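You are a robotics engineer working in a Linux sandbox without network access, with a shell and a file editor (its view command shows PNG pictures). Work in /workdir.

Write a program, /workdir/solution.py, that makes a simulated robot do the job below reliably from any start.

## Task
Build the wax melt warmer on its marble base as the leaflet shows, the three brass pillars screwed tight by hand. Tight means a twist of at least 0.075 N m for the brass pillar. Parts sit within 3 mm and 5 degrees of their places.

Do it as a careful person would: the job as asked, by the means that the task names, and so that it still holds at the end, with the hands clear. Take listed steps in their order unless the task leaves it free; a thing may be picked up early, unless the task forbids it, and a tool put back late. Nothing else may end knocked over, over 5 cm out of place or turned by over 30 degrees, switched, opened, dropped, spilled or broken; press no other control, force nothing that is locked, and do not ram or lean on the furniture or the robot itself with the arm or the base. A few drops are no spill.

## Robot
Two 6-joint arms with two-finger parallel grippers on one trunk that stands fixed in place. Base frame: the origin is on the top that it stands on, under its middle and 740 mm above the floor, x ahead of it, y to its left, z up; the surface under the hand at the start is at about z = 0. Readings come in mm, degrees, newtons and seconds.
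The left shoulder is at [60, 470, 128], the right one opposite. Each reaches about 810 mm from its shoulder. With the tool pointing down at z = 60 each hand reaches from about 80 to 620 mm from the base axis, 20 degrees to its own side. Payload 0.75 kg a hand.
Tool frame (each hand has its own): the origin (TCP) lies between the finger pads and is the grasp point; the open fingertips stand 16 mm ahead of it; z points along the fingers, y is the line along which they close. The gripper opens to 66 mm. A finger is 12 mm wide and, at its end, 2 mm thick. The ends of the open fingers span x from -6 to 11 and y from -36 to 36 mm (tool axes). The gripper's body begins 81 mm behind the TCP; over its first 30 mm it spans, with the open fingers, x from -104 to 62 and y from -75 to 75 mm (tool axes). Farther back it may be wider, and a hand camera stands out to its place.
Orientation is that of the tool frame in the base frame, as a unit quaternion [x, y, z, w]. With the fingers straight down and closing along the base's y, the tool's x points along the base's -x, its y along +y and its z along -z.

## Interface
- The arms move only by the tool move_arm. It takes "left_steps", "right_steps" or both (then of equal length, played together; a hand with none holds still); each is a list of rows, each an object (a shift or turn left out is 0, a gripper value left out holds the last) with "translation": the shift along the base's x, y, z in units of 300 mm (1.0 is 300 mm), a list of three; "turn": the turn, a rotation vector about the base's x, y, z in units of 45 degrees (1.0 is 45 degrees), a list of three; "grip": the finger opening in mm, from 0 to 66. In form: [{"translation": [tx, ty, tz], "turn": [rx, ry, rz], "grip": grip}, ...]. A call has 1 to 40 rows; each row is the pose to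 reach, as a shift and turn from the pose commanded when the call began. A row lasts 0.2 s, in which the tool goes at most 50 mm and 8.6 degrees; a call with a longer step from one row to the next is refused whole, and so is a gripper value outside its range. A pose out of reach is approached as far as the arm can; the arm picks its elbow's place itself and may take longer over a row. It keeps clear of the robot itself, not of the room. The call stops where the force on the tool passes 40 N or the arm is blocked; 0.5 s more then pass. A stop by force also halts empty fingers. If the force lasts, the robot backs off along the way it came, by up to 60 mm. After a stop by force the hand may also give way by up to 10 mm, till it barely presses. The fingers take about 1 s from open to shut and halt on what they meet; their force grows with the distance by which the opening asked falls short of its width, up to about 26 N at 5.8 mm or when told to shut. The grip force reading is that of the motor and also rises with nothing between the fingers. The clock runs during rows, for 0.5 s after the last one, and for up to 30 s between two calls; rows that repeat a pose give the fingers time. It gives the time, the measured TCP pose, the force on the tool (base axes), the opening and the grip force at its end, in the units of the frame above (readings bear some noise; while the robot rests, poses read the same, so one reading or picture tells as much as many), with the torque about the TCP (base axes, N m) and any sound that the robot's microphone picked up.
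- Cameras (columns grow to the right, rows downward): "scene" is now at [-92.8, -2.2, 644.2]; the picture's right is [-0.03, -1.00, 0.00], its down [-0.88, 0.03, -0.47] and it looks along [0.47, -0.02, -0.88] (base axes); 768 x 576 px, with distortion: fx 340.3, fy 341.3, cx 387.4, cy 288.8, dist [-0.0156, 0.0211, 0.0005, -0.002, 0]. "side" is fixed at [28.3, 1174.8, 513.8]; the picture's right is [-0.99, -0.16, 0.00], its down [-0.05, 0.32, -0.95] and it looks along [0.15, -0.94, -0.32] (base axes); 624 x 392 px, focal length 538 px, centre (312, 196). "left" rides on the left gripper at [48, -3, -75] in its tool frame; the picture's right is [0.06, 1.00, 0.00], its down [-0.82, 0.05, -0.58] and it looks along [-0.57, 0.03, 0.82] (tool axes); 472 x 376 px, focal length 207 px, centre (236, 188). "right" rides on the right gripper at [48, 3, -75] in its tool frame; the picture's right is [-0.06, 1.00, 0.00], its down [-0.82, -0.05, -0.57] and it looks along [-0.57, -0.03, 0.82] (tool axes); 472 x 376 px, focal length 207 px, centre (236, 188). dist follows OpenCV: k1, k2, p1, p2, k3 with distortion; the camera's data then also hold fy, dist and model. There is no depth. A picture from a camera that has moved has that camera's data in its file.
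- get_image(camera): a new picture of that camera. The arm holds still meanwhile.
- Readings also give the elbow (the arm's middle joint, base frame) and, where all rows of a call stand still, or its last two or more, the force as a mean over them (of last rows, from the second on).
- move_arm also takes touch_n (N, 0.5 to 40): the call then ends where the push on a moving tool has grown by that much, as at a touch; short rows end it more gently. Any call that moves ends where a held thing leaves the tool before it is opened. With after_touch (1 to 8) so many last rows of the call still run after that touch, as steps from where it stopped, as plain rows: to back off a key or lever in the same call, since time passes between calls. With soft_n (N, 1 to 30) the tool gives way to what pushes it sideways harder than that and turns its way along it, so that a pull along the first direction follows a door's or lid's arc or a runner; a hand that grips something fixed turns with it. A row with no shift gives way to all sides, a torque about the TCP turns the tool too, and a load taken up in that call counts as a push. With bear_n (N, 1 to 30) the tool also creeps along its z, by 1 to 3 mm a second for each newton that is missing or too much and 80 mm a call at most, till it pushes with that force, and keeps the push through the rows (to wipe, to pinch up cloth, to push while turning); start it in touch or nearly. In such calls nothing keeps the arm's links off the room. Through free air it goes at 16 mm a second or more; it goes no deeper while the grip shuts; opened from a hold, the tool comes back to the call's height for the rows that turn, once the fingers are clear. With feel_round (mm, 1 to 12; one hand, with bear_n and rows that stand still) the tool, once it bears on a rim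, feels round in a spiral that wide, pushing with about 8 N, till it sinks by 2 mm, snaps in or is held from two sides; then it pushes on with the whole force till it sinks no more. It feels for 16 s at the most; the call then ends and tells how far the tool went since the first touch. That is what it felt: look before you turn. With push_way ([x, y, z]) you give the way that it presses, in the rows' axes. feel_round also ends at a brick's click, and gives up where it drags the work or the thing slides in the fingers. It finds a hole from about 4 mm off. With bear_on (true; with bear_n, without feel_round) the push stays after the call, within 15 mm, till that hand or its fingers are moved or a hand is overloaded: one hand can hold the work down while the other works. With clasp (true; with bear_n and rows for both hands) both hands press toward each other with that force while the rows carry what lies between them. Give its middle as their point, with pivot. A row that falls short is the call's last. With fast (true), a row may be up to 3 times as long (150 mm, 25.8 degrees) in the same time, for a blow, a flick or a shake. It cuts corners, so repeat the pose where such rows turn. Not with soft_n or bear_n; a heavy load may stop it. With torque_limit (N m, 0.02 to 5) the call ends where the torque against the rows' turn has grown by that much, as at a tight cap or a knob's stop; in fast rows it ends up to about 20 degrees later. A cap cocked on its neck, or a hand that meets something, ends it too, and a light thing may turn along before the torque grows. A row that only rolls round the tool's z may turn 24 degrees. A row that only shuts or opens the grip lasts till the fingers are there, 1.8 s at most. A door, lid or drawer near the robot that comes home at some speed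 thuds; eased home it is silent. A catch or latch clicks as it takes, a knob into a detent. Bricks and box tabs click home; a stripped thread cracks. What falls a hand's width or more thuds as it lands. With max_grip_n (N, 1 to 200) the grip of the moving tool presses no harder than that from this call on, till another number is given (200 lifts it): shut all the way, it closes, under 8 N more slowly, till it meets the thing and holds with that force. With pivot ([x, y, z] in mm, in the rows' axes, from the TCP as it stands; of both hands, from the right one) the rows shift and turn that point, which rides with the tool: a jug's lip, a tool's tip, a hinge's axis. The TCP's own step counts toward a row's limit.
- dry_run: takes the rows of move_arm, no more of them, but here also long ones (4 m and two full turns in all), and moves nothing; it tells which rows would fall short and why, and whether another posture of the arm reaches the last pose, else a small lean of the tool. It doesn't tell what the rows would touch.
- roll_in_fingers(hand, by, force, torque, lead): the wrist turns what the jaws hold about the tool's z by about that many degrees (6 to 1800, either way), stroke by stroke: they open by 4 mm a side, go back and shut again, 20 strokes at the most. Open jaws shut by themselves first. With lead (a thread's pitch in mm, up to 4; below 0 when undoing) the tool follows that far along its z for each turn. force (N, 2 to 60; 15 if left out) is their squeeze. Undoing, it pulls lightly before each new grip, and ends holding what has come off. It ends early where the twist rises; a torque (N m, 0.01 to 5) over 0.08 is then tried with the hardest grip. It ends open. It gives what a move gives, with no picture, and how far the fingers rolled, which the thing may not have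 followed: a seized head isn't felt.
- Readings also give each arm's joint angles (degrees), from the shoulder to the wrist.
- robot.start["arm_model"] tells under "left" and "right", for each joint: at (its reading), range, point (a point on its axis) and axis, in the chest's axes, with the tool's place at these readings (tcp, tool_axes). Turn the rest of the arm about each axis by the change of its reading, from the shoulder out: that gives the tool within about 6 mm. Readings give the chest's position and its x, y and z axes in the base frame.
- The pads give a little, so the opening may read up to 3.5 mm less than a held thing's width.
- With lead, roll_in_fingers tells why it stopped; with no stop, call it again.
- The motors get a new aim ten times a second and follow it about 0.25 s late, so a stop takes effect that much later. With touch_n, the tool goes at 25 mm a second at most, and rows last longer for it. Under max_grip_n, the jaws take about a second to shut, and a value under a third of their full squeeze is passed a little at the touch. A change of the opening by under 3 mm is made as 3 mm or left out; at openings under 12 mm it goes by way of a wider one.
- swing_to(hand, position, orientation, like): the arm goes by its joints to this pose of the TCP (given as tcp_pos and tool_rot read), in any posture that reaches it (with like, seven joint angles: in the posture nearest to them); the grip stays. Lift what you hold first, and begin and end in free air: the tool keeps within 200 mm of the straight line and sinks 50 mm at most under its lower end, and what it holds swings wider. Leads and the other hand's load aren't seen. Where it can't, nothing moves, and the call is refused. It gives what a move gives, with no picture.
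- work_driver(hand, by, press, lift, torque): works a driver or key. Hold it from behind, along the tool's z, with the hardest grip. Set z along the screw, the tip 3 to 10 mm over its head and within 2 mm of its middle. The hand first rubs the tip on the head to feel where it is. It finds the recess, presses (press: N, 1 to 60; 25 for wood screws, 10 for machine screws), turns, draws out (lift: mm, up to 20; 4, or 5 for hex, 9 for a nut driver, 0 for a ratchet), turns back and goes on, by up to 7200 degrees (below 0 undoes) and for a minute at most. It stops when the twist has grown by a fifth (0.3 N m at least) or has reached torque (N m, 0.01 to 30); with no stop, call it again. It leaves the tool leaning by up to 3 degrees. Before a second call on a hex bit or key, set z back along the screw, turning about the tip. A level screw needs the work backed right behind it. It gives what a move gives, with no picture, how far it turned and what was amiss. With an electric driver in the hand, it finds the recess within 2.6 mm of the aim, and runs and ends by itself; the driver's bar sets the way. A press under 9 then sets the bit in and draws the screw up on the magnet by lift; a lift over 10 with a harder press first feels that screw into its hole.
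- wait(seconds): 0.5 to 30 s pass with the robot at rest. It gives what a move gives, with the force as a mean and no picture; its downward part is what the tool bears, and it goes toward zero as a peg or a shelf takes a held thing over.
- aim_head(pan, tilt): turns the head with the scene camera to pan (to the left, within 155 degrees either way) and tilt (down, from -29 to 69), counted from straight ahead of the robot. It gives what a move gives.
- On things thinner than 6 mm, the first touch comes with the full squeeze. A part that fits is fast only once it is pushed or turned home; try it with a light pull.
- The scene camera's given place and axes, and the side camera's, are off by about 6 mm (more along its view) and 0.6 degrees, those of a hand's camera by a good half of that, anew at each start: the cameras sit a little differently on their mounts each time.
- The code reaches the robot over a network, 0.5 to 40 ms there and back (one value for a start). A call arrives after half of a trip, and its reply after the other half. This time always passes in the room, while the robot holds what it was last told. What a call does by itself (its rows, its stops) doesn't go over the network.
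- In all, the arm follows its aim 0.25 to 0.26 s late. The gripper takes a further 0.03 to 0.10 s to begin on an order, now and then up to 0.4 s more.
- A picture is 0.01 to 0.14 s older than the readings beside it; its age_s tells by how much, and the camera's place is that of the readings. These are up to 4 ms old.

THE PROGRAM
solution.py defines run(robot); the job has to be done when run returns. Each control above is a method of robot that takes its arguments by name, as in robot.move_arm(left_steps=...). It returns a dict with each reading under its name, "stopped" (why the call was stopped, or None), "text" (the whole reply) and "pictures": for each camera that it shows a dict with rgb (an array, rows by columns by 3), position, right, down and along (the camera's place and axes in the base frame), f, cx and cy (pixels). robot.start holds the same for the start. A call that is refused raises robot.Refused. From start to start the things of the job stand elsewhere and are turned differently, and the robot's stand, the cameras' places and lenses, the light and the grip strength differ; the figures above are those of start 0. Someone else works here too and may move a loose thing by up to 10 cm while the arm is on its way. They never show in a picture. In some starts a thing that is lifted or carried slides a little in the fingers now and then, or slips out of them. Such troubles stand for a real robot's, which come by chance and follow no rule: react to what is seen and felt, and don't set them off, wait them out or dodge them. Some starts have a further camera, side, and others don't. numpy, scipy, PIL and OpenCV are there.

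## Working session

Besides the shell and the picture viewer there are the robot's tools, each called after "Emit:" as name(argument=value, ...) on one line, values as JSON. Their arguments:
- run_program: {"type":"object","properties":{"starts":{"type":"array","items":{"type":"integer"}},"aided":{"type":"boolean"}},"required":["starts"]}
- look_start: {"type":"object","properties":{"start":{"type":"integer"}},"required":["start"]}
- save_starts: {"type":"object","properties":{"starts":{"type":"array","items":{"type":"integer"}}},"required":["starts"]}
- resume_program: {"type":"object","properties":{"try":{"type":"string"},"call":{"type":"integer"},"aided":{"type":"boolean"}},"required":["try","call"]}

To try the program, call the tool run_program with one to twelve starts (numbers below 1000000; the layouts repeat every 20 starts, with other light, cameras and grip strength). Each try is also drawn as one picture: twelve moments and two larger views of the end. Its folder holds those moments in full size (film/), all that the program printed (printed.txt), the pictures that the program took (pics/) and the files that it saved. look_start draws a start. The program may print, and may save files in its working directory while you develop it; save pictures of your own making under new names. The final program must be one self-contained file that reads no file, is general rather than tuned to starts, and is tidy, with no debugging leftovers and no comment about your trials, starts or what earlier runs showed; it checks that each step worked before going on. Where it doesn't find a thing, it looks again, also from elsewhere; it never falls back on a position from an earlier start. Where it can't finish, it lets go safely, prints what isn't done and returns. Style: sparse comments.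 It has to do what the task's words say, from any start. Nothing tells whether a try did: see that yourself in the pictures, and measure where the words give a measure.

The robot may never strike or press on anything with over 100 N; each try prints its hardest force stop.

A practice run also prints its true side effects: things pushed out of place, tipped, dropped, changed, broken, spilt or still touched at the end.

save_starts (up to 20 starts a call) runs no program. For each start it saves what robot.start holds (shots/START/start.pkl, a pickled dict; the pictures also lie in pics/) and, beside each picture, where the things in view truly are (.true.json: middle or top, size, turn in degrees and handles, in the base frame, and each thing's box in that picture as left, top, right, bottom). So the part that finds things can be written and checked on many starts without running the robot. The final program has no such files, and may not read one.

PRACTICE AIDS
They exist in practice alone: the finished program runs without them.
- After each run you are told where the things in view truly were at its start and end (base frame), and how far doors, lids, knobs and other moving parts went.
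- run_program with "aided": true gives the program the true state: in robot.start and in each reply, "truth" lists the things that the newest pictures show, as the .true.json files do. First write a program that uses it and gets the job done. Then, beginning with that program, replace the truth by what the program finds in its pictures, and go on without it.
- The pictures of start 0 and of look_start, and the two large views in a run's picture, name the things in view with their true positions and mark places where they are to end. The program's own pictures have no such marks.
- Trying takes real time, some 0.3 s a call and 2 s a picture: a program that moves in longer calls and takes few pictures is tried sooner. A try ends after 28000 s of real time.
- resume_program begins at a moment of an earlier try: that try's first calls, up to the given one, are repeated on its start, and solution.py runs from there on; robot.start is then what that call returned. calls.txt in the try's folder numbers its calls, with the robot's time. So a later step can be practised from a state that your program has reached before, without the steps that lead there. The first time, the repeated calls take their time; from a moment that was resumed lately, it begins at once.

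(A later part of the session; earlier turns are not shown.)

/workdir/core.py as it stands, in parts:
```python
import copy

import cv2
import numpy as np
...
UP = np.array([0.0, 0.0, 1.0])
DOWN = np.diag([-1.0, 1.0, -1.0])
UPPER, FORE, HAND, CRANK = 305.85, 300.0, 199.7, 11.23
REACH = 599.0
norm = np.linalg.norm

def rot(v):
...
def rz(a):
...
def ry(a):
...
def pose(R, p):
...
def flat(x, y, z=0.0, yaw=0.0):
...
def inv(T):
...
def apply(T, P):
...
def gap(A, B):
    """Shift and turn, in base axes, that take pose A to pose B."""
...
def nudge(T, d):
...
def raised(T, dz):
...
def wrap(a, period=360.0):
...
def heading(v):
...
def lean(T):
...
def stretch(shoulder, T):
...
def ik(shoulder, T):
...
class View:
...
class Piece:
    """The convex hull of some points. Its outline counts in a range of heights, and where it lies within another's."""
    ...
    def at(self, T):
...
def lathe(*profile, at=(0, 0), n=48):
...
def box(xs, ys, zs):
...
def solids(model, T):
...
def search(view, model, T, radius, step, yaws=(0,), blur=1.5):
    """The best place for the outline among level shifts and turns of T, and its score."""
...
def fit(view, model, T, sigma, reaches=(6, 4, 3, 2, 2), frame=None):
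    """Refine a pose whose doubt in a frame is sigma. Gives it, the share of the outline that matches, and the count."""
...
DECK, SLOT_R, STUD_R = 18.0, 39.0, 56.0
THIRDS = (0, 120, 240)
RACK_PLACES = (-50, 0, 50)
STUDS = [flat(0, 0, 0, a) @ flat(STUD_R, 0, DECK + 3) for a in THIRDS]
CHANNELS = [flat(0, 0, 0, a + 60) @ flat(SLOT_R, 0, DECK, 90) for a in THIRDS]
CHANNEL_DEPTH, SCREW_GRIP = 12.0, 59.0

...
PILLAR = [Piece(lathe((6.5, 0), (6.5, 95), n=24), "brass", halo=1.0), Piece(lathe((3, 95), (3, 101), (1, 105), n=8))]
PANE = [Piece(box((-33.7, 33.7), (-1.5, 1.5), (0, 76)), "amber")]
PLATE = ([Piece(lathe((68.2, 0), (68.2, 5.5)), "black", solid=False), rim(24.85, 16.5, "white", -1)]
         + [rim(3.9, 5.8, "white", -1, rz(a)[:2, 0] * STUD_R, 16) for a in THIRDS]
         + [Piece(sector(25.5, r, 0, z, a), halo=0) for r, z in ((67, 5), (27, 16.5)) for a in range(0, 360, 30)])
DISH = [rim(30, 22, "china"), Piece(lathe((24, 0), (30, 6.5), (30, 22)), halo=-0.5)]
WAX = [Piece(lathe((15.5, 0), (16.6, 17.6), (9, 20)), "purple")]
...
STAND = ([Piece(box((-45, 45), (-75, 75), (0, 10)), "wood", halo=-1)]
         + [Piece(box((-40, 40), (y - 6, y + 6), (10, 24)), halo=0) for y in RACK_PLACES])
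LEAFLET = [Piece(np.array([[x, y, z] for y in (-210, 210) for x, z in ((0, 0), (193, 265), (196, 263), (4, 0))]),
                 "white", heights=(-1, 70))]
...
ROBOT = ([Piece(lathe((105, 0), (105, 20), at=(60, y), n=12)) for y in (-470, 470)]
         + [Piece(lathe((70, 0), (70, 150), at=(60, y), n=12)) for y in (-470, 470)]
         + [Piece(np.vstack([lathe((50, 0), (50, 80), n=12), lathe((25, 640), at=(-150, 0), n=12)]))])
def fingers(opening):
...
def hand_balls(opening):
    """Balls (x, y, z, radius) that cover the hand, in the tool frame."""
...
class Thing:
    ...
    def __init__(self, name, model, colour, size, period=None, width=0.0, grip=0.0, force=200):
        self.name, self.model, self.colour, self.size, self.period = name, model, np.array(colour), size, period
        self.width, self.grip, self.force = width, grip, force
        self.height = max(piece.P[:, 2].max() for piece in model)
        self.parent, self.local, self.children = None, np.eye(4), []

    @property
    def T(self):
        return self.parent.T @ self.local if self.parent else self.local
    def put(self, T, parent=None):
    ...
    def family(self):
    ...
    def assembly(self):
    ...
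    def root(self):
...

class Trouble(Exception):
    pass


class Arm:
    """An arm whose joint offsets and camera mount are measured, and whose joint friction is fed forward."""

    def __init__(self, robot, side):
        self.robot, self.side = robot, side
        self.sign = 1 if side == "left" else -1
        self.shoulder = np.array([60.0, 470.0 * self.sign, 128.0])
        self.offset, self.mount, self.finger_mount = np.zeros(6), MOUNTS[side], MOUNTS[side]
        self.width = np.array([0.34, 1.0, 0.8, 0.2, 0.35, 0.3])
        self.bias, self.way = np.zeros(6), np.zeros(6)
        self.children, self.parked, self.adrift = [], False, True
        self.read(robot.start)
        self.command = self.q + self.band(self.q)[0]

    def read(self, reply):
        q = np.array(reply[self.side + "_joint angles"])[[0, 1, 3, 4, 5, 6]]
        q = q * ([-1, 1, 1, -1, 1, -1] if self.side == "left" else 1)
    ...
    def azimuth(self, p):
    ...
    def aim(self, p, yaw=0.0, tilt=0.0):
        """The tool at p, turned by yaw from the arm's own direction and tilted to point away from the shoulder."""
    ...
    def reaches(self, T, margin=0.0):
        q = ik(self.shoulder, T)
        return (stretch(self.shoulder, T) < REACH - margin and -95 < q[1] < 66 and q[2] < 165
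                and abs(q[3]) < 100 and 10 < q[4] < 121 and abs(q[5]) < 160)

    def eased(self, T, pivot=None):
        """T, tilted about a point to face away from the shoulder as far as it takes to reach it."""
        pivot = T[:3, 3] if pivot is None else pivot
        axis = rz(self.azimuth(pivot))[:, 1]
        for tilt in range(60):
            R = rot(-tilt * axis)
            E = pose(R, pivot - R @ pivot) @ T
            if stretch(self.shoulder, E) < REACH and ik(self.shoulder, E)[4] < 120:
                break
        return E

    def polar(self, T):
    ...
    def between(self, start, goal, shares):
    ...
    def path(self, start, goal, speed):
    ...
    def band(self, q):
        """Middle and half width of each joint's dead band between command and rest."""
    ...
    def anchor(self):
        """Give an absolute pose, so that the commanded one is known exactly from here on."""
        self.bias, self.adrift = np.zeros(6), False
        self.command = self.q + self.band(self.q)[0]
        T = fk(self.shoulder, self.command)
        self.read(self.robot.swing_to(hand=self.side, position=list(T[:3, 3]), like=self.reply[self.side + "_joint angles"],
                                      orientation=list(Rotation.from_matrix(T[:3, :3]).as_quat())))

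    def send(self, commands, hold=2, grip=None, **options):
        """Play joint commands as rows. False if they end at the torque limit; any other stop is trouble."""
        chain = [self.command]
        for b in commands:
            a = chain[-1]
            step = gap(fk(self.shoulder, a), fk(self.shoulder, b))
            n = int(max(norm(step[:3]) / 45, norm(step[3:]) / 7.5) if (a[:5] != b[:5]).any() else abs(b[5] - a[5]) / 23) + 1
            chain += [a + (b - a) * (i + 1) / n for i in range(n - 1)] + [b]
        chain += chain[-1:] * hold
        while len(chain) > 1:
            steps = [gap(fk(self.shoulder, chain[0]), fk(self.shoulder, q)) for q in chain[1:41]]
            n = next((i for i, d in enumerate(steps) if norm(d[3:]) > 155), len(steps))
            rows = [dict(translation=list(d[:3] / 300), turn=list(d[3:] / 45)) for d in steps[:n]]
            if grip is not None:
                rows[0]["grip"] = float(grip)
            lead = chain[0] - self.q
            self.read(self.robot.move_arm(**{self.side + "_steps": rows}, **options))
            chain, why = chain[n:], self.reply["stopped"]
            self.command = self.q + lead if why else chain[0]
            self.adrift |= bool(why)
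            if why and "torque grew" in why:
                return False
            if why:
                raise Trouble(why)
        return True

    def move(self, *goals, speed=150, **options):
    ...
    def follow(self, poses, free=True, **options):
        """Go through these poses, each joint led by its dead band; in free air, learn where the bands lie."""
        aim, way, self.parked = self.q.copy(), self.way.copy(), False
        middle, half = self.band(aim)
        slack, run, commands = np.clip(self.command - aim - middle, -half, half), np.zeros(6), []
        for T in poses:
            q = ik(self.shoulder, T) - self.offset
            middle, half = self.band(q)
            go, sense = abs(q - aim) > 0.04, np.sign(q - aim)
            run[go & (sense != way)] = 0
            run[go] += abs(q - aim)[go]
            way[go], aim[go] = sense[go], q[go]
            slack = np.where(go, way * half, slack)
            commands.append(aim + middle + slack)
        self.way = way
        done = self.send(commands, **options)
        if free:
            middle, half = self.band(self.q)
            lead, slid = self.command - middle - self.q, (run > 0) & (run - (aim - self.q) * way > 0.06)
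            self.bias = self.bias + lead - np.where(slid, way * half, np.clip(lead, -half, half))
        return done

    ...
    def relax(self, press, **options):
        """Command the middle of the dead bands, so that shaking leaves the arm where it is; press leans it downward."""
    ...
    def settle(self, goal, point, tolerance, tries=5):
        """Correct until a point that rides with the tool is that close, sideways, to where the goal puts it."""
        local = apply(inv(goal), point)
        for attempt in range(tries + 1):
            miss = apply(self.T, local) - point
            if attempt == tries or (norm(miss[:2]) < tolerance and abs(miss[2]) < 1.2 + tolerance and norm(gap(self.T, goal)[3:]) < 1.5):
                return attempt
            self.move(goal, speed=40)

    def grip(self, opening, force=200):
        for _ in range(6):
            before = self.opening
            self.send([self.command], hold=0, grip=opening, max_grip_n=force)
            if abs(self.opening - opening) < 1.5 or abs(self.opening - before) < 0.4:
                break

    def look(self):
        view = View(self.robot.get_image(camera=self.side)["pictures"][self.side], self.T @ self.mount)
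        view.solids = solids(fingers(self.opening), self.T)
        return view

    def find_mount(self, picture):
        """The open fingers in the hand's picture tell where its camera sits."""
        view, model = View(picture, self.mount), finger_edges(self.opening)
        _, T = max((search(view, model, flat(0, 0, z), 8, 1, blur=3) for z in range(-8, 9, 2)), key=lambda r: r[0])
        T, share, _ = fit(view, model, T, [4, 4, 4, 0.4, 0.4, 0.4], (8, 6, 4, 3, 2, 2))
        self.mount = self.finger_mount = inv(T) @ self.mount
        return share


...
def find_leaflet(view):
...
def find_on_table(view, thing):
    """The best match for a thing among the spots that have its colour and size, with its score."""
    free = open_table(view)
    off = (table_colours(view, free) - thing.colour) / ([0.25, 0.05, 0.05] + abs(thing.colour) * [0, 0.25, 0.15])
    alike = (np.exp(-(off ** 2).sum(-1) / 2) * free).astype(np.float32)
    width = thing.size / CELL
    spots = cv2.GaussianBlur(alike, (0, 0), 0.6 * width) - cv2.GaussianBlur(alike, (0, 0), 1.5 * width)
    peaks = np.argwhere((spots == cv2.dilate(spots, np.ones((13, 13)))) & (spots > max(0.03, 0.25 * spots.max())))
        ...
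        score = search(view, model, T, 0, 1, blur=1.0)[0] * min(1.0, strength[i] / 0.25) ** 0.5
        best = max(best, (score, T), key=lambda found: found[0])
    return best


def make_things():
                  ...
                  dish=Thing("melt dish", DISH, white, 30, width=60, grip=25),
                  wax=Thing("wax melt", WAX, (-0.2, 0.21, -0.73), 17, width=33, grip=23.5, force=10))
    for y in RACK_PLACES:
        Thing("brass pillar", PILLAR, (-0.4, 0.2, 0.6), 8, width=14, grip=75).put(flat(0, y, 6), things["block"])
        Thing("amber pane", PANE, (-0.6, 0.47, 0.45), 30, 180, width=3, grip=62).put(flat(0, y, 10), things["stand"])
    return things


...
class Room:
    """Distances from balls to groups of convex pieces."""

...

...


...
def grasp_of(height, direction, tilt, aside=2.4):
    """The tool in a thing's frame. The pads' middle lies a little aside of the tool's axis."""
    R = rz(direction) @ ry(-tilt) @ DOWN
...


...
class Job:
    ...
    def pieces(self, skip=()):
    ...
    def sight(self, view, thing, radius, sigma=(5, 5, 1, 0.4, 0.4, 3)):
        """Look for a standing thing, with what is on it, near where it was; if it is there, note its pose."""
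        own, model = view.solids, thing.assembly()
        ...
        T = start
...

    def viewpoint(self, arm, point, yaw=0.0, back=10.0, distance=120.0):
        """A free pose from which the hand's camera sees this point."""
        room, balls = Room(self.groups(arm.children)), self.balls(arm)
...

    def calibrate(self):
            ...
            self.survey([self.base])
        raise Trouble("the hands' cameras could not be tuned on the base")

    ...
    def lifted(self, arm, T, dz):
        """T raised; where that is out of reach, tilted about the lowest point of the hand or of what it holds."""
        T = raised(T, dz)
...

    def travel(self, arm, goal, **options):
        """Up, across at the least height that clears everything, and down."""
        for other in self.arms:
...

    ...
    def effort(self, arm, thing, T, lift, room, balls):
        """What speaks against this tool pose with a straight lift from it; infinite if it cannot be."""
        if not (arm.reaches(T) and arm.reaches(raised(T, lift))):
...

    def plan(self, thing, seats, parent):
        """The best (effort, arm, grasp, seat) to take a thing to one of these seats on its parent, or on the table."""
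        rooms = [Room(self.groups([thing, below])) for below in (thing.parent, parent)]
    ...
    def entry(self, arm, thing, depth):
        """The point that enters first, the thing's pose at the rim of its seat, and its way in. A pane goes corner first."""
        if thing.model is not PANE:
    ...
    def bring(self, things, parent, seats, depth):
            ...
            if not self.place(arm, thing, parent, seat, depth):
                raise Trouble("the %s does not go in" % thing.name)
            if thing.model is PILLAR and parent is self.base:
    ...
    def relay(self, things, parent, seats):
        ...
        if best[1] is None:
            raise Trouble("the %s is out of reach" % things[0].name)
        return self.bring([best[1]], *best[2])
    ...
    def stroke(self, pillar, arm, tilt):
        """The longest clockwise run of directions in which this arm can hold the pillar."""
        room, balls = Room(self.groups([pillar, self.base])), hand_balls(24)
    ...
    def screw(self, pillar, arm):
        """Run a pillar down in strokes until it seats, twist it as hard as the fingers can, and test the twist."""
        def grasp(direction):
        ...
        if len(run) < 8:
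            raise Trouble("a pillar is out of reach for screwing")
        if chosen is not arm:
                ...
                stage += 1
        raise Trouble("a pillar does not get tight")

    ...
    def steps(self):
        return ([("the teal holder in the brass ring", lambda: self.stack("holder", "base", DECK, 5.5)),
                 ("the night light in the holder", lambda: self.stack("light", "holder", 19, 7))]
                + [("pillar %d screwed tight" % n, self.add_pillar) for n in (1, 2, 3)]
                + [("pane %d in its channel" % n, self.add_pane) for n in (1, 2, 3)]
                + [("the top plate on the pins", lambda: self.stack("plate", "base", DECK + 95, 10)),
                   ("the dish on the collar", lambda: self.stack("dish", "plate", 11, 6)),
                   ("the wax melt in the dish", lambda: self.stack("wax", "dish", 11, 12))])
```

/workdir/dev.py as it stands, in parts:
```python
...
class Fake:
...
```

```bash
cd /workdir && cp -r src src_v1 && python3 - <<'EOF'
import re
def sub(path, pairs):
    s=open(path).read()
    for a,b in pairs:
        assert s.count(a)==1,(path,a,s.count(a))
        s=s.replace(a,b)
    open(path,'w').write(s)
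sub('src/a_kin.py',[("REACH = 599.0\n","REACH, INWARD = 599.0, 75.0\n")])
sub('src/c_models.py',[("lathe((68.2, 0), (68.2, 5.5))","lathe((67.3, 0), (67.3, 5))"),("rim(30, 22, \"china\")","rim(30, 22.4, \"china\")"),
 ("        self.parent, self.local, self.children = None, np.eye(4), []\n",
  "        self.parent, self.local, self.children = None, np.eye(4), []\n        self.lost, self.likely, self.not_at = False, [], []\n        self.misses, self.turned = 0, 0.0\n")])
sub('src/d_arm.py',[
 ("class Trouble(Exception):\n    pass\n", 'class Trouble(Exception):\n    """Something went wrong that may be put right."""\n\n\nclass Failure(Exception):\n    """The job cannot go on."""\n'),
 ("[0.34, 1.0, 0.8, 0.2, 0.35, 0.3]","[0.3, 1.1, 0.72, 0.15, 0.24, 0.25]"),
 ("self.children, self.parked, self.adrift = [], False, True","self.children, self.parked, self.adrift, self.shut = [], False, True, False"),
 ("""        return (stretch(self.shoulder, T) < REACH - margin and -95 < q[1] < 66 and q[2] < 165
                and abs(q[3]) < 100 and 10 < q[4] < 121 and abs(q[5]) < 160)
""","""        return (stretch(self.shoulder, T) < REACH - margin and self.inward(q) < INWARD and -95 < q[1] < 66
                and q[2] < 165 and abs(q[3]) < 100 and 10 < q[4] < 121 and abs(q[5]) < 160)

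    def inward(self, q):
        return (self.offset[0] - q[0]) * self.sign

    def holds(self, thing):
        return max(0.9, thing.width - 4.5) < self.opening < thing.width + 2.5
"""),
 ('''        """T, tilted about a point to face away from the shoulder as far as it takes to reach it."""
        pivot = T[:3, 3] if pivot is None else pivot
        axis = rz(self.azimuth(pivot))[:, 1]
        for tilt in range(60):
            R = rot(-tilt * axis)
            E = pose(R, pivot - R @ pivot) @ T
            if stretch(self.shoulder, E) < REACH and ik(self.shoulder, E)[4] < 120:
                break
        return E
''','''        """T, tilted about a point as far as it takes to reach it."""
        pivot = T[:3, 3] if pivot is None else pivot
        for _ in range(60):
            q = ik(self.shoulder, T)
            far, across = stretch(self.shoulder, T) > REACH or q[4] > 121, self.inward(q) > INWARD
            if not (far or across):
                break
            R = rot(rz(self.azimuth(pivot)) @ [-self.sign * int(across), -int(far), 0])
            T = pose(R, pivot - R @ pivot) @ T
        return T
'''),
 ('''        self.read(self.robot.swing_to(hand=self.side, position=list(T[:3, 3]), like=self.reply[self.side + "_joint angles"],
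                                      orientation=list(Rotation.from_matrix(T[:3, :3]).as_quat())))
''','''        with suppress(self.robot.Refused):
            self.read(self.robot.swing_to(hand=self.side, position=list(T[:3, 3]), like=self.reply[self.side + "_joint angles"],
                                          orientation=list(Rotation.from_matrix(T[:3, :3]).as_quat())))
'''),
 ('''                rows[0]["grip"] = float(grip)
''','''                rows[0]["grip"], self.shut = float(grip), grip == 0
'''),
 ('''            chain, why = chain[n:], self.reply["stopped"]
''','''            chain, why = chain[n:], self.reply["stopped"] or "out of reach" * ("out of reach" in self.reply["text"])
'''),
 ("""            self.bias = self.bias + lead - np.where(slid, way * half, np.clip(lead, -half, half))
""","""            miss = lead - np.where(slid, way * half, np.clip(lead, -half, half))
            self.bias = self.bias + miss - 0.55 * np.clip(miss, -0.4, 0.4)
"""),
 ("abs(miss[2]) < 1.2 + tolerance and","abs(miss[2]) < 2 + tolerance and"),
 ("""        for _ in range(6):
            before = self.opening
            self.send([self.command], hold=0, grip=opening, max_grip_n=force)
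            if abs(self.opening - opening) < 1.5 or abs(self.opening - before) < 0.4:
""","""        for again in range(6):
            before = self.opening
            self.send([self.command], hold=0, grip=opening, max_grip_n=force)
            if abs(self.opening - opening) < 0.8 or (again and abs(self.opening - before) < 0.4):
"""),
])
sub('src/a_kin.py',[("import copy\n","import copy\nfrom contextlib import suppress\n")])
sub('src/e_scene.py',[("""        best = max(best, (score, T), key=lambda found: found[0])
""","""        score *= 0.5 ** sum(norm(T[:2, 3] - p) < 30 for p in thing.not_at)
        best = max(best, (score, T), key=lambda found: found[0])
"""),("width=33, grip=23.5, force=10","width=33, grip=26.5, force=10")])
EOF
cat > src/f_job.py <<'EOF'


# ---- The job ----

TRACKING = (3, 3, 3, 0.6, 0.6, 2)


class Room:
    """Distances from balls to groups of convex pieces."""

    def __init__(self, groups):
        planes = [piece.planes @ inv(T) for group in groups for piece, T in group]
        self.planes = np.vstack(planes)
        self.pieces, self.groups = (np.cumsum([0] + [len(p) for p in parts[:-1]]) for parts in (planes, groups))

    def gaps(self, T, balls):
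        d = apply(T, balls[:, :3]) @ self.planes[:, :3].T + self.planes[:, 3]
        return np.minimum.reduceat((np.maximum.reduceat(d, self.pieces, axis=1) - balls[:, 3:]).min(0), self.groups)


def level(T, z=0.0):
    return flat(T[0, 3], T[1, 3], z, heading(T[:, 0]))


def grasp_of(height, direction, tilt, aside=2.4):
    """The tool in a thing's frame. The pads' middle lies a little aside of the tool's axis."""
    R = rz(direction) @ ry(-tilt) @ DOWN
    return pose(R, UP * (height - 10 + 0.08 * tilt) - R @ [aside, 0, 10])


def turns(seat, step):
    return [seat @ flat(0, 0, 0, a) for a in range(0, 360, step)]


def vacant(parent, seats):
    return [seat for seat in seats if all(norm(gap(seat, thing.local)[:2]) > 10 for thing in parent.children)]


def open_width(thing):
    return min(66.0, thing.width + (10 if thing.model is WAX and thing.parent else 18))


class Job:
    def __init__(self, robot):
        self.robot = robot
        self.arms = [Arm(robot, "left"), Arm(robot, "right")]
        self.things = make_things()
        self.base = self.things["base"]
        self.all = [thing for root in self.things.values() for thing in root.family()]
        self.fixed, self.head_shift = solids(ROBOT, np.eye(4)), np.zeros(3)
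        self.leaflet = None

    # -- Looking --

    def groups(self, skip=()):
        known = [thing for thing in self.all if thing not in skip and not thing.root().lost and not thing.lost]
        return [self.fixed, solids(LEAFLET, self.leaflet)] + [solids(thing.model, thing.T) for thing in known]

    def nearest(self, point):
        return min(self.arms, key=lambda arm: norm(arm.shoulder - point))

    def head_view(self):
        for arm in self.arms:
            self.park(arm)
        view = View(self.robot.get_image(camera="scene")["pictures"]["scene"])
        view.T[:3, 3] += self.head_shift
        return view

    def survey(self):
        """Find all things on the table with the head camera."""
        view = self.head_view()
        self.leaflet = find_leaflet(view)
        for thing in self.things.values():
            thing.lost = True
        for thing in self.things.values():
            view.solids = sum(self.groups(), [])
            score, T = find_on_table(view, thing)
            if score > 0.2:
                thing.lost = False
                thing.put(level(T))

    def overviews(self, near):
        yield self.head_view()
        for spot in [np.clip(near, [160, -400, 0], [500, 400, 0])] + [np.array([x, y, 0]) for y in (0, 280, -280) for x in (220, 420)]:
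            arm = self.nearest(spot)
            self.travel(arm, self.viewpoint(arm, spot, distance=200))
            yield arm.look()

    def find(self, thing):
        """Look for a lost thing in the seats near where it was, then on the table from several places."""
        last = thing.T
        for parent, seat in thing.likely:
            if parent and norm(gap(last, parent.T @ seat)[:2]) < 50:
                thing.put(parent.T @ seat, parent)
                self.seated(None, thing)
                if not thing.lost:
                    return
        thing.likely, best = [], (0.0, None)
        thing.put(level(last))
        for view in self.overviews(last[:3, 3]):
            view.solids = view.solids + sum(self.groups(), [])
            best = max(best, find_on_table(view, thing), key=lambda found: found[0])
            if best[0] > 0.45:
                break
        if best[0] < 0.15:
            raise Failure("the %s is not to be found" % thing.name)
        thing.lost = False
        thing.put(level(best[1]))

    def sight(self, view, thing, radius, sigma=(5, 5, 1, 0.4, 0.4, 3)):
        """Look for a standing thing, with what is on it, near where it was; if it is there, note its pose."""
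        own, model = view.solids, thing.assembly()
        view.solids = own + sum(self.groups(thing.family())[2:], [])
        T = thing.T if thing.parent else level(thing.T)
        if radius:
            _, T = search(view, model, T, radius, 2 + radius / 40, range(-8, 9, 4) if thing.period else [0], blur=2)
        if radius and thing.model is PLATE:
            _, T = search(view, model, T, 2, 2, range(-60, 60, 2))
        T, share, count = fit(view, model, T, np.multiply(sigma, [1, 1, 1, 1, 1, 1 if thing.period else 0.01]), (10, 7, 5, 3, 2, 2))
        view.solids = own
        if share < 0.55 or count < 20:
            return False
        thing.put(T, thing.parent)
        return True

    def track(self, view, root, radius, sigma=TRACKING):
        """Sight a thing that stands on the table; if it is gone, it is lost."""
        if not (self.sight(view, root, radius, sigma) or (radius < 45 and self.sight(view, root, 45))):
            root.lost = True
            root.not_at.append(root.T[:2, 3])
            raise Trouble("the %s is not where it was" % root.name)

    def in_hand(self, view, arm):
        """Measure how the held thing lies in the fingers, where it may have slid."""
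        thing, frame, best = arm.children[0], arm.T @ flat(0, 0, 8), (0.35, None)
        if not arm.holds(thing):
            raise Trouble("the %s has left the fingers" % thing.name)
        for z, turn in ((0, 0), (6, 0), (0, 6), (0, -6), (6, 6), (6, -6), (12, 0), (0, 14), (0, -14)):
            start = frame @ pose(ry(turn), UP * z) @ inv(frame) @ thing.T
            T, share, count = fit(view, thing.model, start, [1, 0.5, 3, 0.4, 2.5, 0.4], (12, 8, 5, 3, 2, 2), frame)
            if share > best[0] + 0.12 and count > 15:
                best = (share, T)
            if best[0] > 0.75:
                break
        if best[1] is not None:
            thing.put(best[1], arm)

    def seated(self, arm, thing):
        """Look whether a thing sits where it was put, first from where this arm is. If not, note where it is or that it is lost."""
        seat, parent, middle = thing.local, thing.parent, flat(0, 0, thing.height / 2)
        for yaw in [None] * bool(arm) + [0, 70, -70]:
            if yaw is not None:
                arm = self.nearest(thing.T[:3, 3])
                self.travel(arm, self.viewpoint(arm, (thing.T @ middle)[:3, 3], yaw))
            view, thing.lost = arm.look(), False
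            if parent:
                thing.put(thing.T)
                self.sight(view, parent.root(), 0 if yaw is None else 12, TRACKING)
                thing.put(parent.T @ seat, parent)
            if self.sight(view, thing, 0, (2, 2, 2, 2, 2, 2)) or self.sight(view, thing, 20, (4, 4, 5, 5, 5, 4)):
                off = gap(seat @ middle, thing.local @ middle)
                if parent and (norm(off[:2]) > (2.3 if thing.model is WAX else 4) or abs(off[2]) > 3.5 or norm(off[3:5]) > 4):
                    if yaw is not None:
                        return False
                    thing.local = seat
                    continue
                thing.local = seat
                return True
        thing.lost = True
        return False

    def viewpoint(self, arm, point, yaw=0.0, back=10.0, distance=120.0):
        """A free pose from which the hand's camera sees this point."""
        room, balls = Room(self.groups(arm.children)), self.balls(arm)
        for distance in np.arange(distance, distance + 130, 15):
            T = arm.aim(point, yaw)
            T = arm.eased(T @ pose(np.eye(3), [back, 0, -distance]), point)
            if room.gaps(T, balls).min() > 20:
                break
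        return T

    def calibrate(self):
        sightings, miss = [], np.inf
        for arm in self.arms:
            arm.offset, arm.mount = np.zeros(6), arm.finger_mount
        for arm in self.arms:
            count = 0
            for yaw, back, distance in ((0, 10, 170), (-80, 10, 130), (80, 10, 130), (0, 110, 130), (0, 0, 110)):
                self.travel(arm, self.viewpoint(arm, apply(self.base.T, UP * DECK), yaw, back, distance))
                view, known = arm.look(), self.base.T
                if self.sight(view, self.base, 25 if count else 60, (20, 20, 20, 5, 5, 5)):
                    sightings.append((arm, arm.q, inv(view.T) @ self.base.T))
                    (known, miss), count = calibrate(self.arms, sightings), count + 1
                self.base.put(known)
            if count < 3 or miss > 6:
                raise Trouble("the hands' cameras could not be tuned on the base")

    # -- Moving about --

    def balls(self, arm, opening=None):
        balls = hand_balls(arm.opening if opening is None else opening)
        for thing in arm.children:
            P = np.vstack([piece.P[::1 + len(piece.P) // 24] for piece in thing.model] + [np.outer(range(0, int(thing.height), 15), UP)])
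            balls = np.vstack([balls, np.c_[apply(thing.local, P), np.full(len(P), 1.0)]])
        return balls

    def lifted(self, arm, T, dz):
        """T raised; where that is out of reach, tilted about the lowest point of the hand or of what it holds."""
        T = raised(T, dz)
        return arm.eased(T, apply(T, arm.children[0].local[:3, 3] if arm.children else [0, 0, 16]))

    def travel(self, arm, goal, **options):
        for other in self.arms:
            if other is not arm:
                self.park(other)
        self.cross(arm, goal, **options)

    def cross(self, arm, goal, **options):
        """Up, across at the least height that clears everything, and down."""
        if arm.adrift:
            arm.anchor()
        start, room, balls = arm.T, Room(self.groups(arm.children)), self.balls(arm, max(arm.opening, options.get("grip", 0)))
        low = norm(gap(start, goal)[:2]) < 60 or (arm.children and not any(thing.lost for thing in self.all))
        routes = []
        for z in range(40 if low else 140, 340, 20):
            a, b = (self.lifted(arm, T, z - T[2, 3]) if z > T[2, 3] + 4 else T for T in (start, goal))
            legs = [(start, a), (b, goal)]
            worst = min(room.gaps(T, balls).min() for T in arm.between(a, b, np.linspace(0, 1, 25)))
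            ends = min(room.gaps(T, balls).min() for leg in legs for T in arm.between(*leg, [0.25, 0.5, 0.75]))
            routes.append((min(worst, ends + 15), [T for T in (a, b) if T is not start and T is not goal]))
            if worst > 20:
                break
        arm.move(*max(routes, key=lambda route: route[0])[1], goal, speed=130 if arm.children else 200, **options)

    def park(self, arm):
        goal = arm.aim(arm.shoulder + [230, arm.sign * 20, 130])
        if arm.parked:
            return
        if self.leaflet is None:
            arm.anchor()
            arm.move(goal, speed=200)
        else:
            self.cross(arm, goal)
        arm.parked = True

    def recover(self):
        """Note what has left the fingers, and get clear after a stop."""
        for arm in self.arms:
            for thing in arm.children:
                if not arm.holds(thing):
                    thing.put(level(thing.T))
                    thing.lost = True
            with suppress(Trouble):
                if arm.shut and not arm.children:
                    arm.grip(min(66, arm.opening + 10))
                if arm.adrift:
                    arm.move(self.lifted(arm, arm.T, 40), speed=60, free=False)

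    def persist(self, action, tries):
        for _ in range(tries):
            try:
                for thing in self.all:
                    if thing.lost:
                        self.find(thing)
                return action()
            except (Trouble, self.robot.Refused) as trouble:
                why = str(trouble)
                self.recover()
        raise Failure(why)

    # -- Choosing an arm and a grasp --

    def effort(self, arm, thing, T, lift, room, balls):
        """What speaks against this tool pose with a straight lift from it; infinite if it cannot be."""
        if not (arm.reaches(T) and arm.reaches(raised(T, lift))):
            return np.inf
        gaps = np.min([room.gaps(raised(T, dz), balls) for dz in (0, 20, 40)], 0)
        if gaps.min() < (6 if thing.model is PANE else 1):
            return np.inf
        roll = abs(ik(arm.shoulder, T)[5])
        return (np.maximum(0, 16 - gaps) ** 2).sum() * 0.2 + 0.05 * roll + max(0, stretch(arm.shoulder, raised(T, lift)) - 585) * 0.3

    def grasps(self, thing):
        """Each way (effort, arm, grasp) to take a thing."""
        if thing.parent in self.arms:
            yield 0, thing.parent, inv(thing.local)
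            return
        room, balls = Room(self.groups([thing, thing.parent])), hand_balls(open_width(thing))
        for tilt in (8, 14, 20) if thing.model is PANE else (0, 8, 15, 22, 30, 38):
            for arm in self.arms:
                for direction in (0, 180) if thing.period == 180 else np.arange(0, 360, 15) - heading(thing.T[:, 0]):
                    grasp = grasp_of(thing.grip, direction, tilt)
                    T = level(thing.T, thing.T[2, 3]) @ grasp
                    yield tilt + self.effort(arm, thing, T, 22 if thing.parent else 10, room, balls), arm, grasp

    def plan(self, thing, parent, seats):
        """The best (effort, arm, grasp, seat) to take a thing to one of these seats on its parent, or on the table."""
        room, balls = Room(self.groups([thing, parent])), hand_balls(min(66, thing.width + 6))
        best, known = (np.inf, None, None, None), {}
        for taking, arm, grasp in self.grasps(thing):
            for seat in seats if taking < best[0] else ():
                T = (parent.T @ seat if parent else seat) @ grasp
                key = (arm, *T.round(1).flat)
                if key not in known:
                    known[key] = self.effort(arm, thing, T, 16, room, balls)
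                if taking + known[key] < best[0]:
                    best = (taking + known[key], arm, grasp, seat)
        return best

    # -- Taking and setting down --

    def approach(self, arm, thing, grasp, opening):
        """Bring the open fingers round a thing."""
        planned, clear = thing.T, thing.height - apply(grasp, UP * 16)[2] + 8

        def goal(dz):
            return self.lifted(arm, level(thing.T, thing.T[2, 3]) @ grasp, dz)

        for radius in (45, 12, 12):
            self.travel(arm, goal(clear + 18), grip=opening)
            before = thing.T
            self.track(arm.look(), thing.root(), radius, (5, 5, 1, 0.4, 0.4, 3))
            moved = gap(planned, thing.T)
            if norm(moved[:3]) > 15 or abs(moved[5]) > 8:
                raise Trouble("the %s has moved" % thing.name)
            if norm(gap(before, thing.T)[:2]) < 4:
                break
        if opening < thing.width + 12:
            arm.move(goal(clear), speed=70)
            arm.settle(goal(clear), apply(goal(clear), UP * 16), 1.0, 3)
        arm.move(goal(10), goal(0), speed=70)
        arm.settle(goal(0), apply(goal(0), UP * 8), 1.0, 4)

    def withdraw(self, arm, thing):
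        arm.grip(min(66, thing.width + (6 if thing.model is WAX else 8)))
        arm.move(self.lifted(arm, arm.T, thing.T[2, 3] + thing.height - arm.T[2, 3] + 42), speed=70)

    def pick(self, arm, thing, grasp):
        self.approach(arm, thing, grasp, open_width(thing))
        arm.grip(0, thing.force)
        thing.likely, thing.misses = [(thing.parent, thing.local)], 0
        if not arm.holds(thing):
            arm.grip(open_width(thing))
            arm.move(self.lifted(arm, arm.T, 40), speed=70)
            thing.lost = True
            raise Trouble("the fingers missed the %s" % thing.name)
        aside = apply(inv(arm.T) @ thing.T, UP * thing.grip)[1]
        thing.put(nudge(thing.T, np.r_[-arm.T[:3, 1] * aside, 0, 0, 0]), arm)
        arm.move(raised(arm.T, 22), speed=50, free=False)
        self.in_hand(arm.look(), arm)

    def entry(self, thing, depth):
        """The point that enters first, the thing's pose at the rim of its seat, and its way in. A pane goes corner first."""
        if thing.model is not PANE:
            return np.zeros(3), flat(0, 0, depth), []
        side = np.sign(thing.local[0, 0])
        corner = np.array([side * 33.7, 0, 0])
        leaning = pose(ry(5 * side), corner) @ flat(*-corner)
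        return corner, flat(-4 * side, 0, depth) @ leaning, [flat(-4 * side, 0, depth - 5) @ leaning,
                                                            flat(1.5 * side, 0, depth - 5) @ leaning, flat(side, 0, depth - 7)]

    def place(self, arm, thing, parent, seat, depth):
        """Lower the held thing into its seat, which is that deep; lift and aim anew while it stays on the rim."""
        def target():
            return parent.T @ seat if parent else seat

        def goal(T):
            return arm.eased(target() @ T @ inv(thing.local), apply(target() @ T, tip))

        def look():
            view, before = arm.look(), target()
            self.in_hand(view, arm)
            if parent and thing.model is not PLATE:
                self.track(view, parent.root(), 6)
            if norm(gap(before, target())[:2]) > 12 or not arm.reaches(target() @ inv(thing.local)):
                raise Trouble("the %s or its place has moved" % thing.name)

        def off():
            return (inv(target()) @ thing.T)[:3, 3]

        thing.likely, thing.misses = [(parent, seat)] + thing.likely[-1:], thing.misses + 1
        tip, rim, way = self.entry(thing, depth)
        self.travel(arm, goal(raised(rim, 22)))
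        look()
        for aside in ((0, 0), (0, 0), (0, 0), (0, 1.5), (0, -1.5), (1.5, 0), (-1.5, 0)):
            arm.move(goal(raised(rim, 8)), speed=50)
            look()
            over = flat(*aside, 3) @ rim
            arm.move(goal(over), speed=50)
            arm.settle(goal(over), apply(target() @ over, tip), 0.7, 3)
            for dz in (-3, -7, -11) if depth > 2 else (0, -2, -5):
                arm.move(*(goal(flat(*aside) @ T) for T in way * (dz == -3) + [flat(0, 0, dz)]), speed=25, free=False)
                down = off()[2] < max(1.5, 0.3 * depth)
                if down or off()[2] > depth - 1.5 > 1:
                    break
            if down and thing.model is WAX:
                look()
                down = norm(off()[:2]) < 1.3
            if down and arm.holds(thing):
                return thing.put(target(), parent)
        raise Trouble("the %s does not go in" % thing.name)

    def bring(self, things, parent, seats, depth, tries=14, direct=False):
        """Take one of these things to one of these seats. A pillar on its stud stays in the fingers."""
        def attempt():
            for thing in things:
                if thing.parent is parent and any(np.allclose(thing.local, seat) for seat in seats):
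                    return thing
            (_, arm, grasp, seat), thing = min(((self.plan(t, parent, seats), t) for t in things), key=lambda r: r[0][0])
            if not direct and (arm is None or (thing.parent is arm and thing.misses > 2)):
                things[:] = [self.relay(things, parent, seats)]
                raise Trouble("the %s needs another grasp" % thing.name)
            if arm is None:
                raise Trouble("the %s is out of reach" % thing.name)
            if thing.parent is not arm:
                if thing.model is PLATE and parent:
                    self.travel(arm, self.lifted(arm, parent.T @ seat @ grasp, 35))
                    self.track(arm.look(), parent, 12)
                self.pick(arm, thing, grasp)
            things[:] = [thing]
            self.place(arm, thing, parent, seat, depth)
            if thing.model is not PILLAR or parent is not self.base:
                self.withdraw(arm, thing)
                if not self.seated(arm, thing):
                    raise Trouble("the %s does not sit right" % thing.name)
            return thing

        return self.persist(attempt, tries)

    def stations(self, thing):
        """Where a thing can be put down between two grasps, as (parent, seats, depth)."""
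        block, stand = self.things["block"], self.things["stand"]
        if thing.model is PILLAR:
            return [(block, turns(seat, 15), HOLE_DEPTH) for seat in vacant(block, HOLES)]
        if thing.model is PANE:
            return [(rack, turns(seat, 180), depth) for rack, seats, depth in ((self.base, CHANNELS, CHANNEL_DEPTH), (stand, SLOTS, SLOT_DEPTH))
                    for seat in vacant(rack, seats)]
        return self.free_spots(thing)

    def free_spots(self, thing):
        spots = [flat(x, y) for x in range(160, 450, 40) for y in range(-200, 210, 40)]
        room, ball = Room(self.groups([thing])), np.array([[0, 0, 10, thing.size]])
        return [(None, turns(T, 30), 2) for T in sorted(spots, key=lambda T: 0.1 * abs(T[1, 3]) - min(60, room.gaps(T, ball).min()))[:6]]

    def relay(self, things, parent, seats):
        """Put one of these things down where a hand can take it on to one of these seats."""
        best = (np.inf, None, None)
        for thing in things:
            home = thing.T, thing.parent
            for station in self.stations(thing):
                there, _, _, seat = self.plan(thing, *station[:2])
                if seat is not None:
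                    thing.put(station[0].T @ seat if station[0] else seat, station[0])
                    best = min(best, (there + self.plan(thing, parent, seats)[0], thing, station), key=lambda r: r[0])
                    thing.put(*home)
        if best[1] is None:
            raise Failure("the %s is out of reach" % things[0].name)
        return self.bring([best[1]], *best[2], tries=8, direct=True)

    # -- Screwing --

    def stroke(self, pillar, arm, tilt):
        """The longest clockwise run of directions in which this arm can hold the pillar."""
        room, balls = Room(self.groups([pillar, self.base])), hand_balls(24)
        foot, best, run = flat(*pillar.T[:3, 3]), [], []
        for direction in arm.azimuth(foot[:3, 3]) + np.arange(150, -151, -5):
            T = foot @ grasp_of(SCREW_GRIP, direction, tilt)
            run = run + [direction] if arm.reaches(T, 1) and room.gaps(T, balls).min() > 6 else []
            best = max(best, run, key=len)
        return best

    def screw(self, pillar):
        """Run a pillar down in strokes until it seats, twist it as hard as the fingers can, and test the twist."""
        def grasp(direction):
            return grasp_of(SCREW_GRIP, direction, tilt, 2.4 if tilt else 1.5)

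        def hold(direction):
            return flat(*pillar.T[:3, 3]) @ grasp(direction)

        holder = next((arm for arm in self.arms if arm.shut), None)
        options = [(self.stroke(pillar, arm, tilt), arm, tilt) for arm in self.arms for tilt in (0, 10, 18, 26, 34)]
        run, arm, tilt = max(options, key=lambda o: len(o[0]) * (0.3 if o[2] else 1) - 0.2 * o[2] + 3 * (o[1] is holder))
        if len(run) < 8:
            raise Failure("a pillar is out of reach for screwing")
        if arm is not holder:
            if holder:
                self.withdraw(holder, pillar)
            self.approach(arm, pillar, flat(0, 0, 0, -heading(pillar.T[:, 0])) @ grasp(run[0]), 30)
        stage, test, early = 0, 0.09, 0
        for _ in range(45):
            sweep, step, limit = ((300, 15, 0.05), (30, 5, 0.14), (30, 5, test))[stage]
            now = run[0] + wrap(heading(-arm.T[:, 0]) - run[0] + 150) - 150
            first = min(run[0], max(now, run[-1] + sweep))
            last = max(run[-1], first - sweep)
            arm.grip(24)
            if not tilt and lean(arm.T) < 2:
                arm.roll(arm.command[5] + now - first)
            else:
                arm.move(hold(first), speed=110)
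            self.sight(arm.look(), self.base, 4, TRACKING)
            miss = gap(arm.T, hold(first))
            if norm(miss[:2]) > 1.2 or abs(miss[2]) > 5 or norm(miss[3:5]) > 1.2:
                arm.move(hold(first), speed=60)
                arm.settle(hold(first), hold(first)[:3, 3], 0.9, 3)
            arm.relax(0.4, grip=0, max_grip_n=200)
            if arm.opening > pillar.width:
                arm.grip(0)
            if not arm.holds(pillar):
                pillar.lost = True
                raise Trouble("the fingers missed the pillar")
            begun = heading(-arm.T[:, 0])
            if tilt:
                poses = [hold(d) for d in np.linspace(first, last, int((first - last) / min(step, 7)) + 2)[1:]]
                felt = not arm.follow(poses, free=False, torque_limit=limit)
            else:
                felt = not arm.roll(arm.command[5] + first - last, step, torque_limit=limit)
            pillar.turned += wrap(begun - heading(-arm.T[:, 0]) - 150) + 150
            pillar.local = flat(*pillar.local[:2, 3], DECK + max(0, 3 - pillar.turned / 360))
            if stage == 2 and felt:
                self.withdraw(arm, pillar)
                if not self.seated(arm, pillar):
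                    raise Trouble("a pillar does not sit right")
                return
            if stage == 2:
                stage, test = 0, max(0.078, test - 0.006)
            elif stage == 0 and felt and pillar.turned < 900 and early < 4:
                early += 1
            elif felt or stage == 1:
                stage += 1
        raise Trouble("a pillar does not get tight")

    # -- The steps --

    def prepare(self):
        """Find the things, and tune the hands' cameras and the head's on the base."""
        self.head_shift = np.zeros(3)
        self.survey()
        if self.base.lost:
            self.find(self.base)
        self.calibrate()
        base = self.base.T
        self.survey()
        shift = gap(self.base.T, base)[:3]
        if self.base.lost or norm(shift) > 45:
            raise Trouble("the base has moved")
        for thing in self.things.values():
            thing.put(base if thing is self.base else flat(*shift) @ thing.T)
        self.head_shift, self.leaflet = shift, flat(*shift) @ self.leaflet

    def stack(self, name, below, z, depth):
        thing = self.things[name]
        self.bring([thing], self.things[below], turns(flat(0, 0, z), thing.period or 15), depth)

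    def fill(self, model, seats, step, depth):
        """Bring a loose thing of this kind to the vacant seat on the base that is hardest to reach."""
        loose = [thing for thing in self.all if thing.model is model and thing.parent is not self.base]
        seat = max(vacant(self.base, seats), key=lambda s: min(self.plan(t, self.base, turns(s, step))[0] for t in loose))
        return self.bring(loose, self.base, turns(seat, step), depth)

    def add_pillar(self):
        pillar = self.fill(PILLAR, STUDS, 15, STUD_DEPTH)
        seat = pillar.local

        def attempt():
            if pillar.parent is not self.base:
                self.bring([pillar], self.base, turns(seat, 15), STUD_DEPTH)
            self.screw(pillar)

        self.persist(attempt, 5)

    def steps(self):
        return ([("finding the parts", lambda: self.persist(self.prepare, 4)),
                 ("the teal holder in the brass ring", lambda: self.stack("holder", "base", DECK, 5.5)),
                 ("the night light in the holder", lambda: self.stack("light", "holder", 19, 7))]
                + [("pillar %d screwed tight" % n, self.add_pillar) for n in (1, 2, 3)]
                + [("pane %d in its channel" % n, lambda: self.fill(PANE, CHANNELS, 180, CHANNEL_DEPTH)) for n in (1, 2, 3)]
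                + [("the top plate on the pins", lambda: self.stack("plate", "base", DECK + 95, 10)),
                   ("the dish on the collar", lambda: self.stack("dish", "plate", 11, 6)),
                   ("the wax melt in the dish", lambda: self.stack("wax", "dish", 11, 2))])

    def finish(self):
        """Put down whatever is still held, and take the hands away."""
        for thing in self.all:
            thing.lost = False
        for arm in self.arms:
            for thing in list(arm.children):
                for station in self.stations(thing) + self.free_spots(thing):
                    if arm.children:
                        with suppress(Failure):
                            self.bring([thing], *station, tries=1, direct=True)
            with suppress(Failure):
                self.persist(lambda: self.park(arm), 3)


def run(robot):
    job = Job(robot)
    steps = job.steps()
    try:
        while steps:
            steps[0][1]()
            steps.pop(0)
    except Failure as failure:
        print("Stopped because %s. Not done: %s." % (failure, "; ".join(name for name, _ in steps)))
    job.finish()
EOF
python3 - <<'EOF'
def sub(path, pairs):
    s=open(path).read()
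    for a,b in pairs:
        assert s.count(a)==1,(path,a,s.count(a))
        s=s.replace(a,b)
    open(path,'w').write(s)
sub('/workdir/src/c_models.py',[("RACK_PLACES = (-50, 0, 50)\n","HOLES, SLOTS = ([flat(0, y, z) for y in (-50, 0, 50)] for z in (6, 10))\n"),
("CHANNEL_DEPTH, SCREW_GRIP = 12.0, 59.0","STUD_DEPTH, CHANNEL_DEPTH, HOLE_DEPTH, SLOT_DEPTH = 7.0, 12.0, 16.0, 14.0\nSCREW_GRIP = 59.0"),
("[Piece(box((-40, 40), (y - 6, y + 6), (10, 24)), halo=0) for y in RACK_PLACES]","[Piece(box((-40, 40), (-6, 6), (0, SLOT_DEPTH)), halo=0).at(slot) for slot in SLOTS]")])
sub('/workdir/src/e_scene.py',[("for y in RACK_PLACES:","for hole, slot in zip(HOLES, SLOTS):"),("put(flat(0, y, 6),","put(hole,"),("put(flat(0, y, 10),","put(slot,")])
sub('/workdir/src/d_arm.py',[("        self.command = self.q + self.band(self.q)[0]\n\n    def read","        self.command = self.q + self.band(self.q)[0]\n        self.find_mount(robot.start[\"pictures\"][side])\n\n    def read"),
("        T, share, _ = fit(view, model, T, [4, 4, 4, 0.4, 0.4, 0.4], (8, 6, 4, 3, 2, 2))\n        self.mount = self.finger_mount = inv(T) @ self.mount\n        return share\n",
 "        T, share, _ = fit(view, model, T, [4, 4, 4, 0.4, 0.4, 0.4], (8, 6, 4, 3, 2, 2))\n        if share > 0.4:\n            self.mount = self.finger_mount = inv(T) @ self.mount\n")])
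EOF
./build.sh /dev/null; python3 - <<'EOF'
import sys; sys.path.insert(0,'/workdir')
import os; os.chdir('/workdir')
from dev import *
import core
f=core.fit; S=[]
def g(*a,**k):
    r=f(*a,**k); S.append(round(r[1],2)); return r
core.fit=g
for s in range(20): Job(Fake(start(s)))
print([float(x) for x in S])
EOF
```

```text
[0.89, 0.96, 0.93, 0.98, 0.98, 1.0, 0.97, 0.99, 0.94, 0.97, 0.94, 1.0, 0.98, 0.92, 0.99, 0.98, 0.97, 0.89, 0.97, 1.0, 0.99, 1.0, 1.0, 0.98, 0.89, 0.95, 0.95, 0.93, 0.97, 0.99, 0.96, 0.92, 0.99, 0.95, 1.0, 1.0, 0.91, 1.0, 0.94, 0.88]
```

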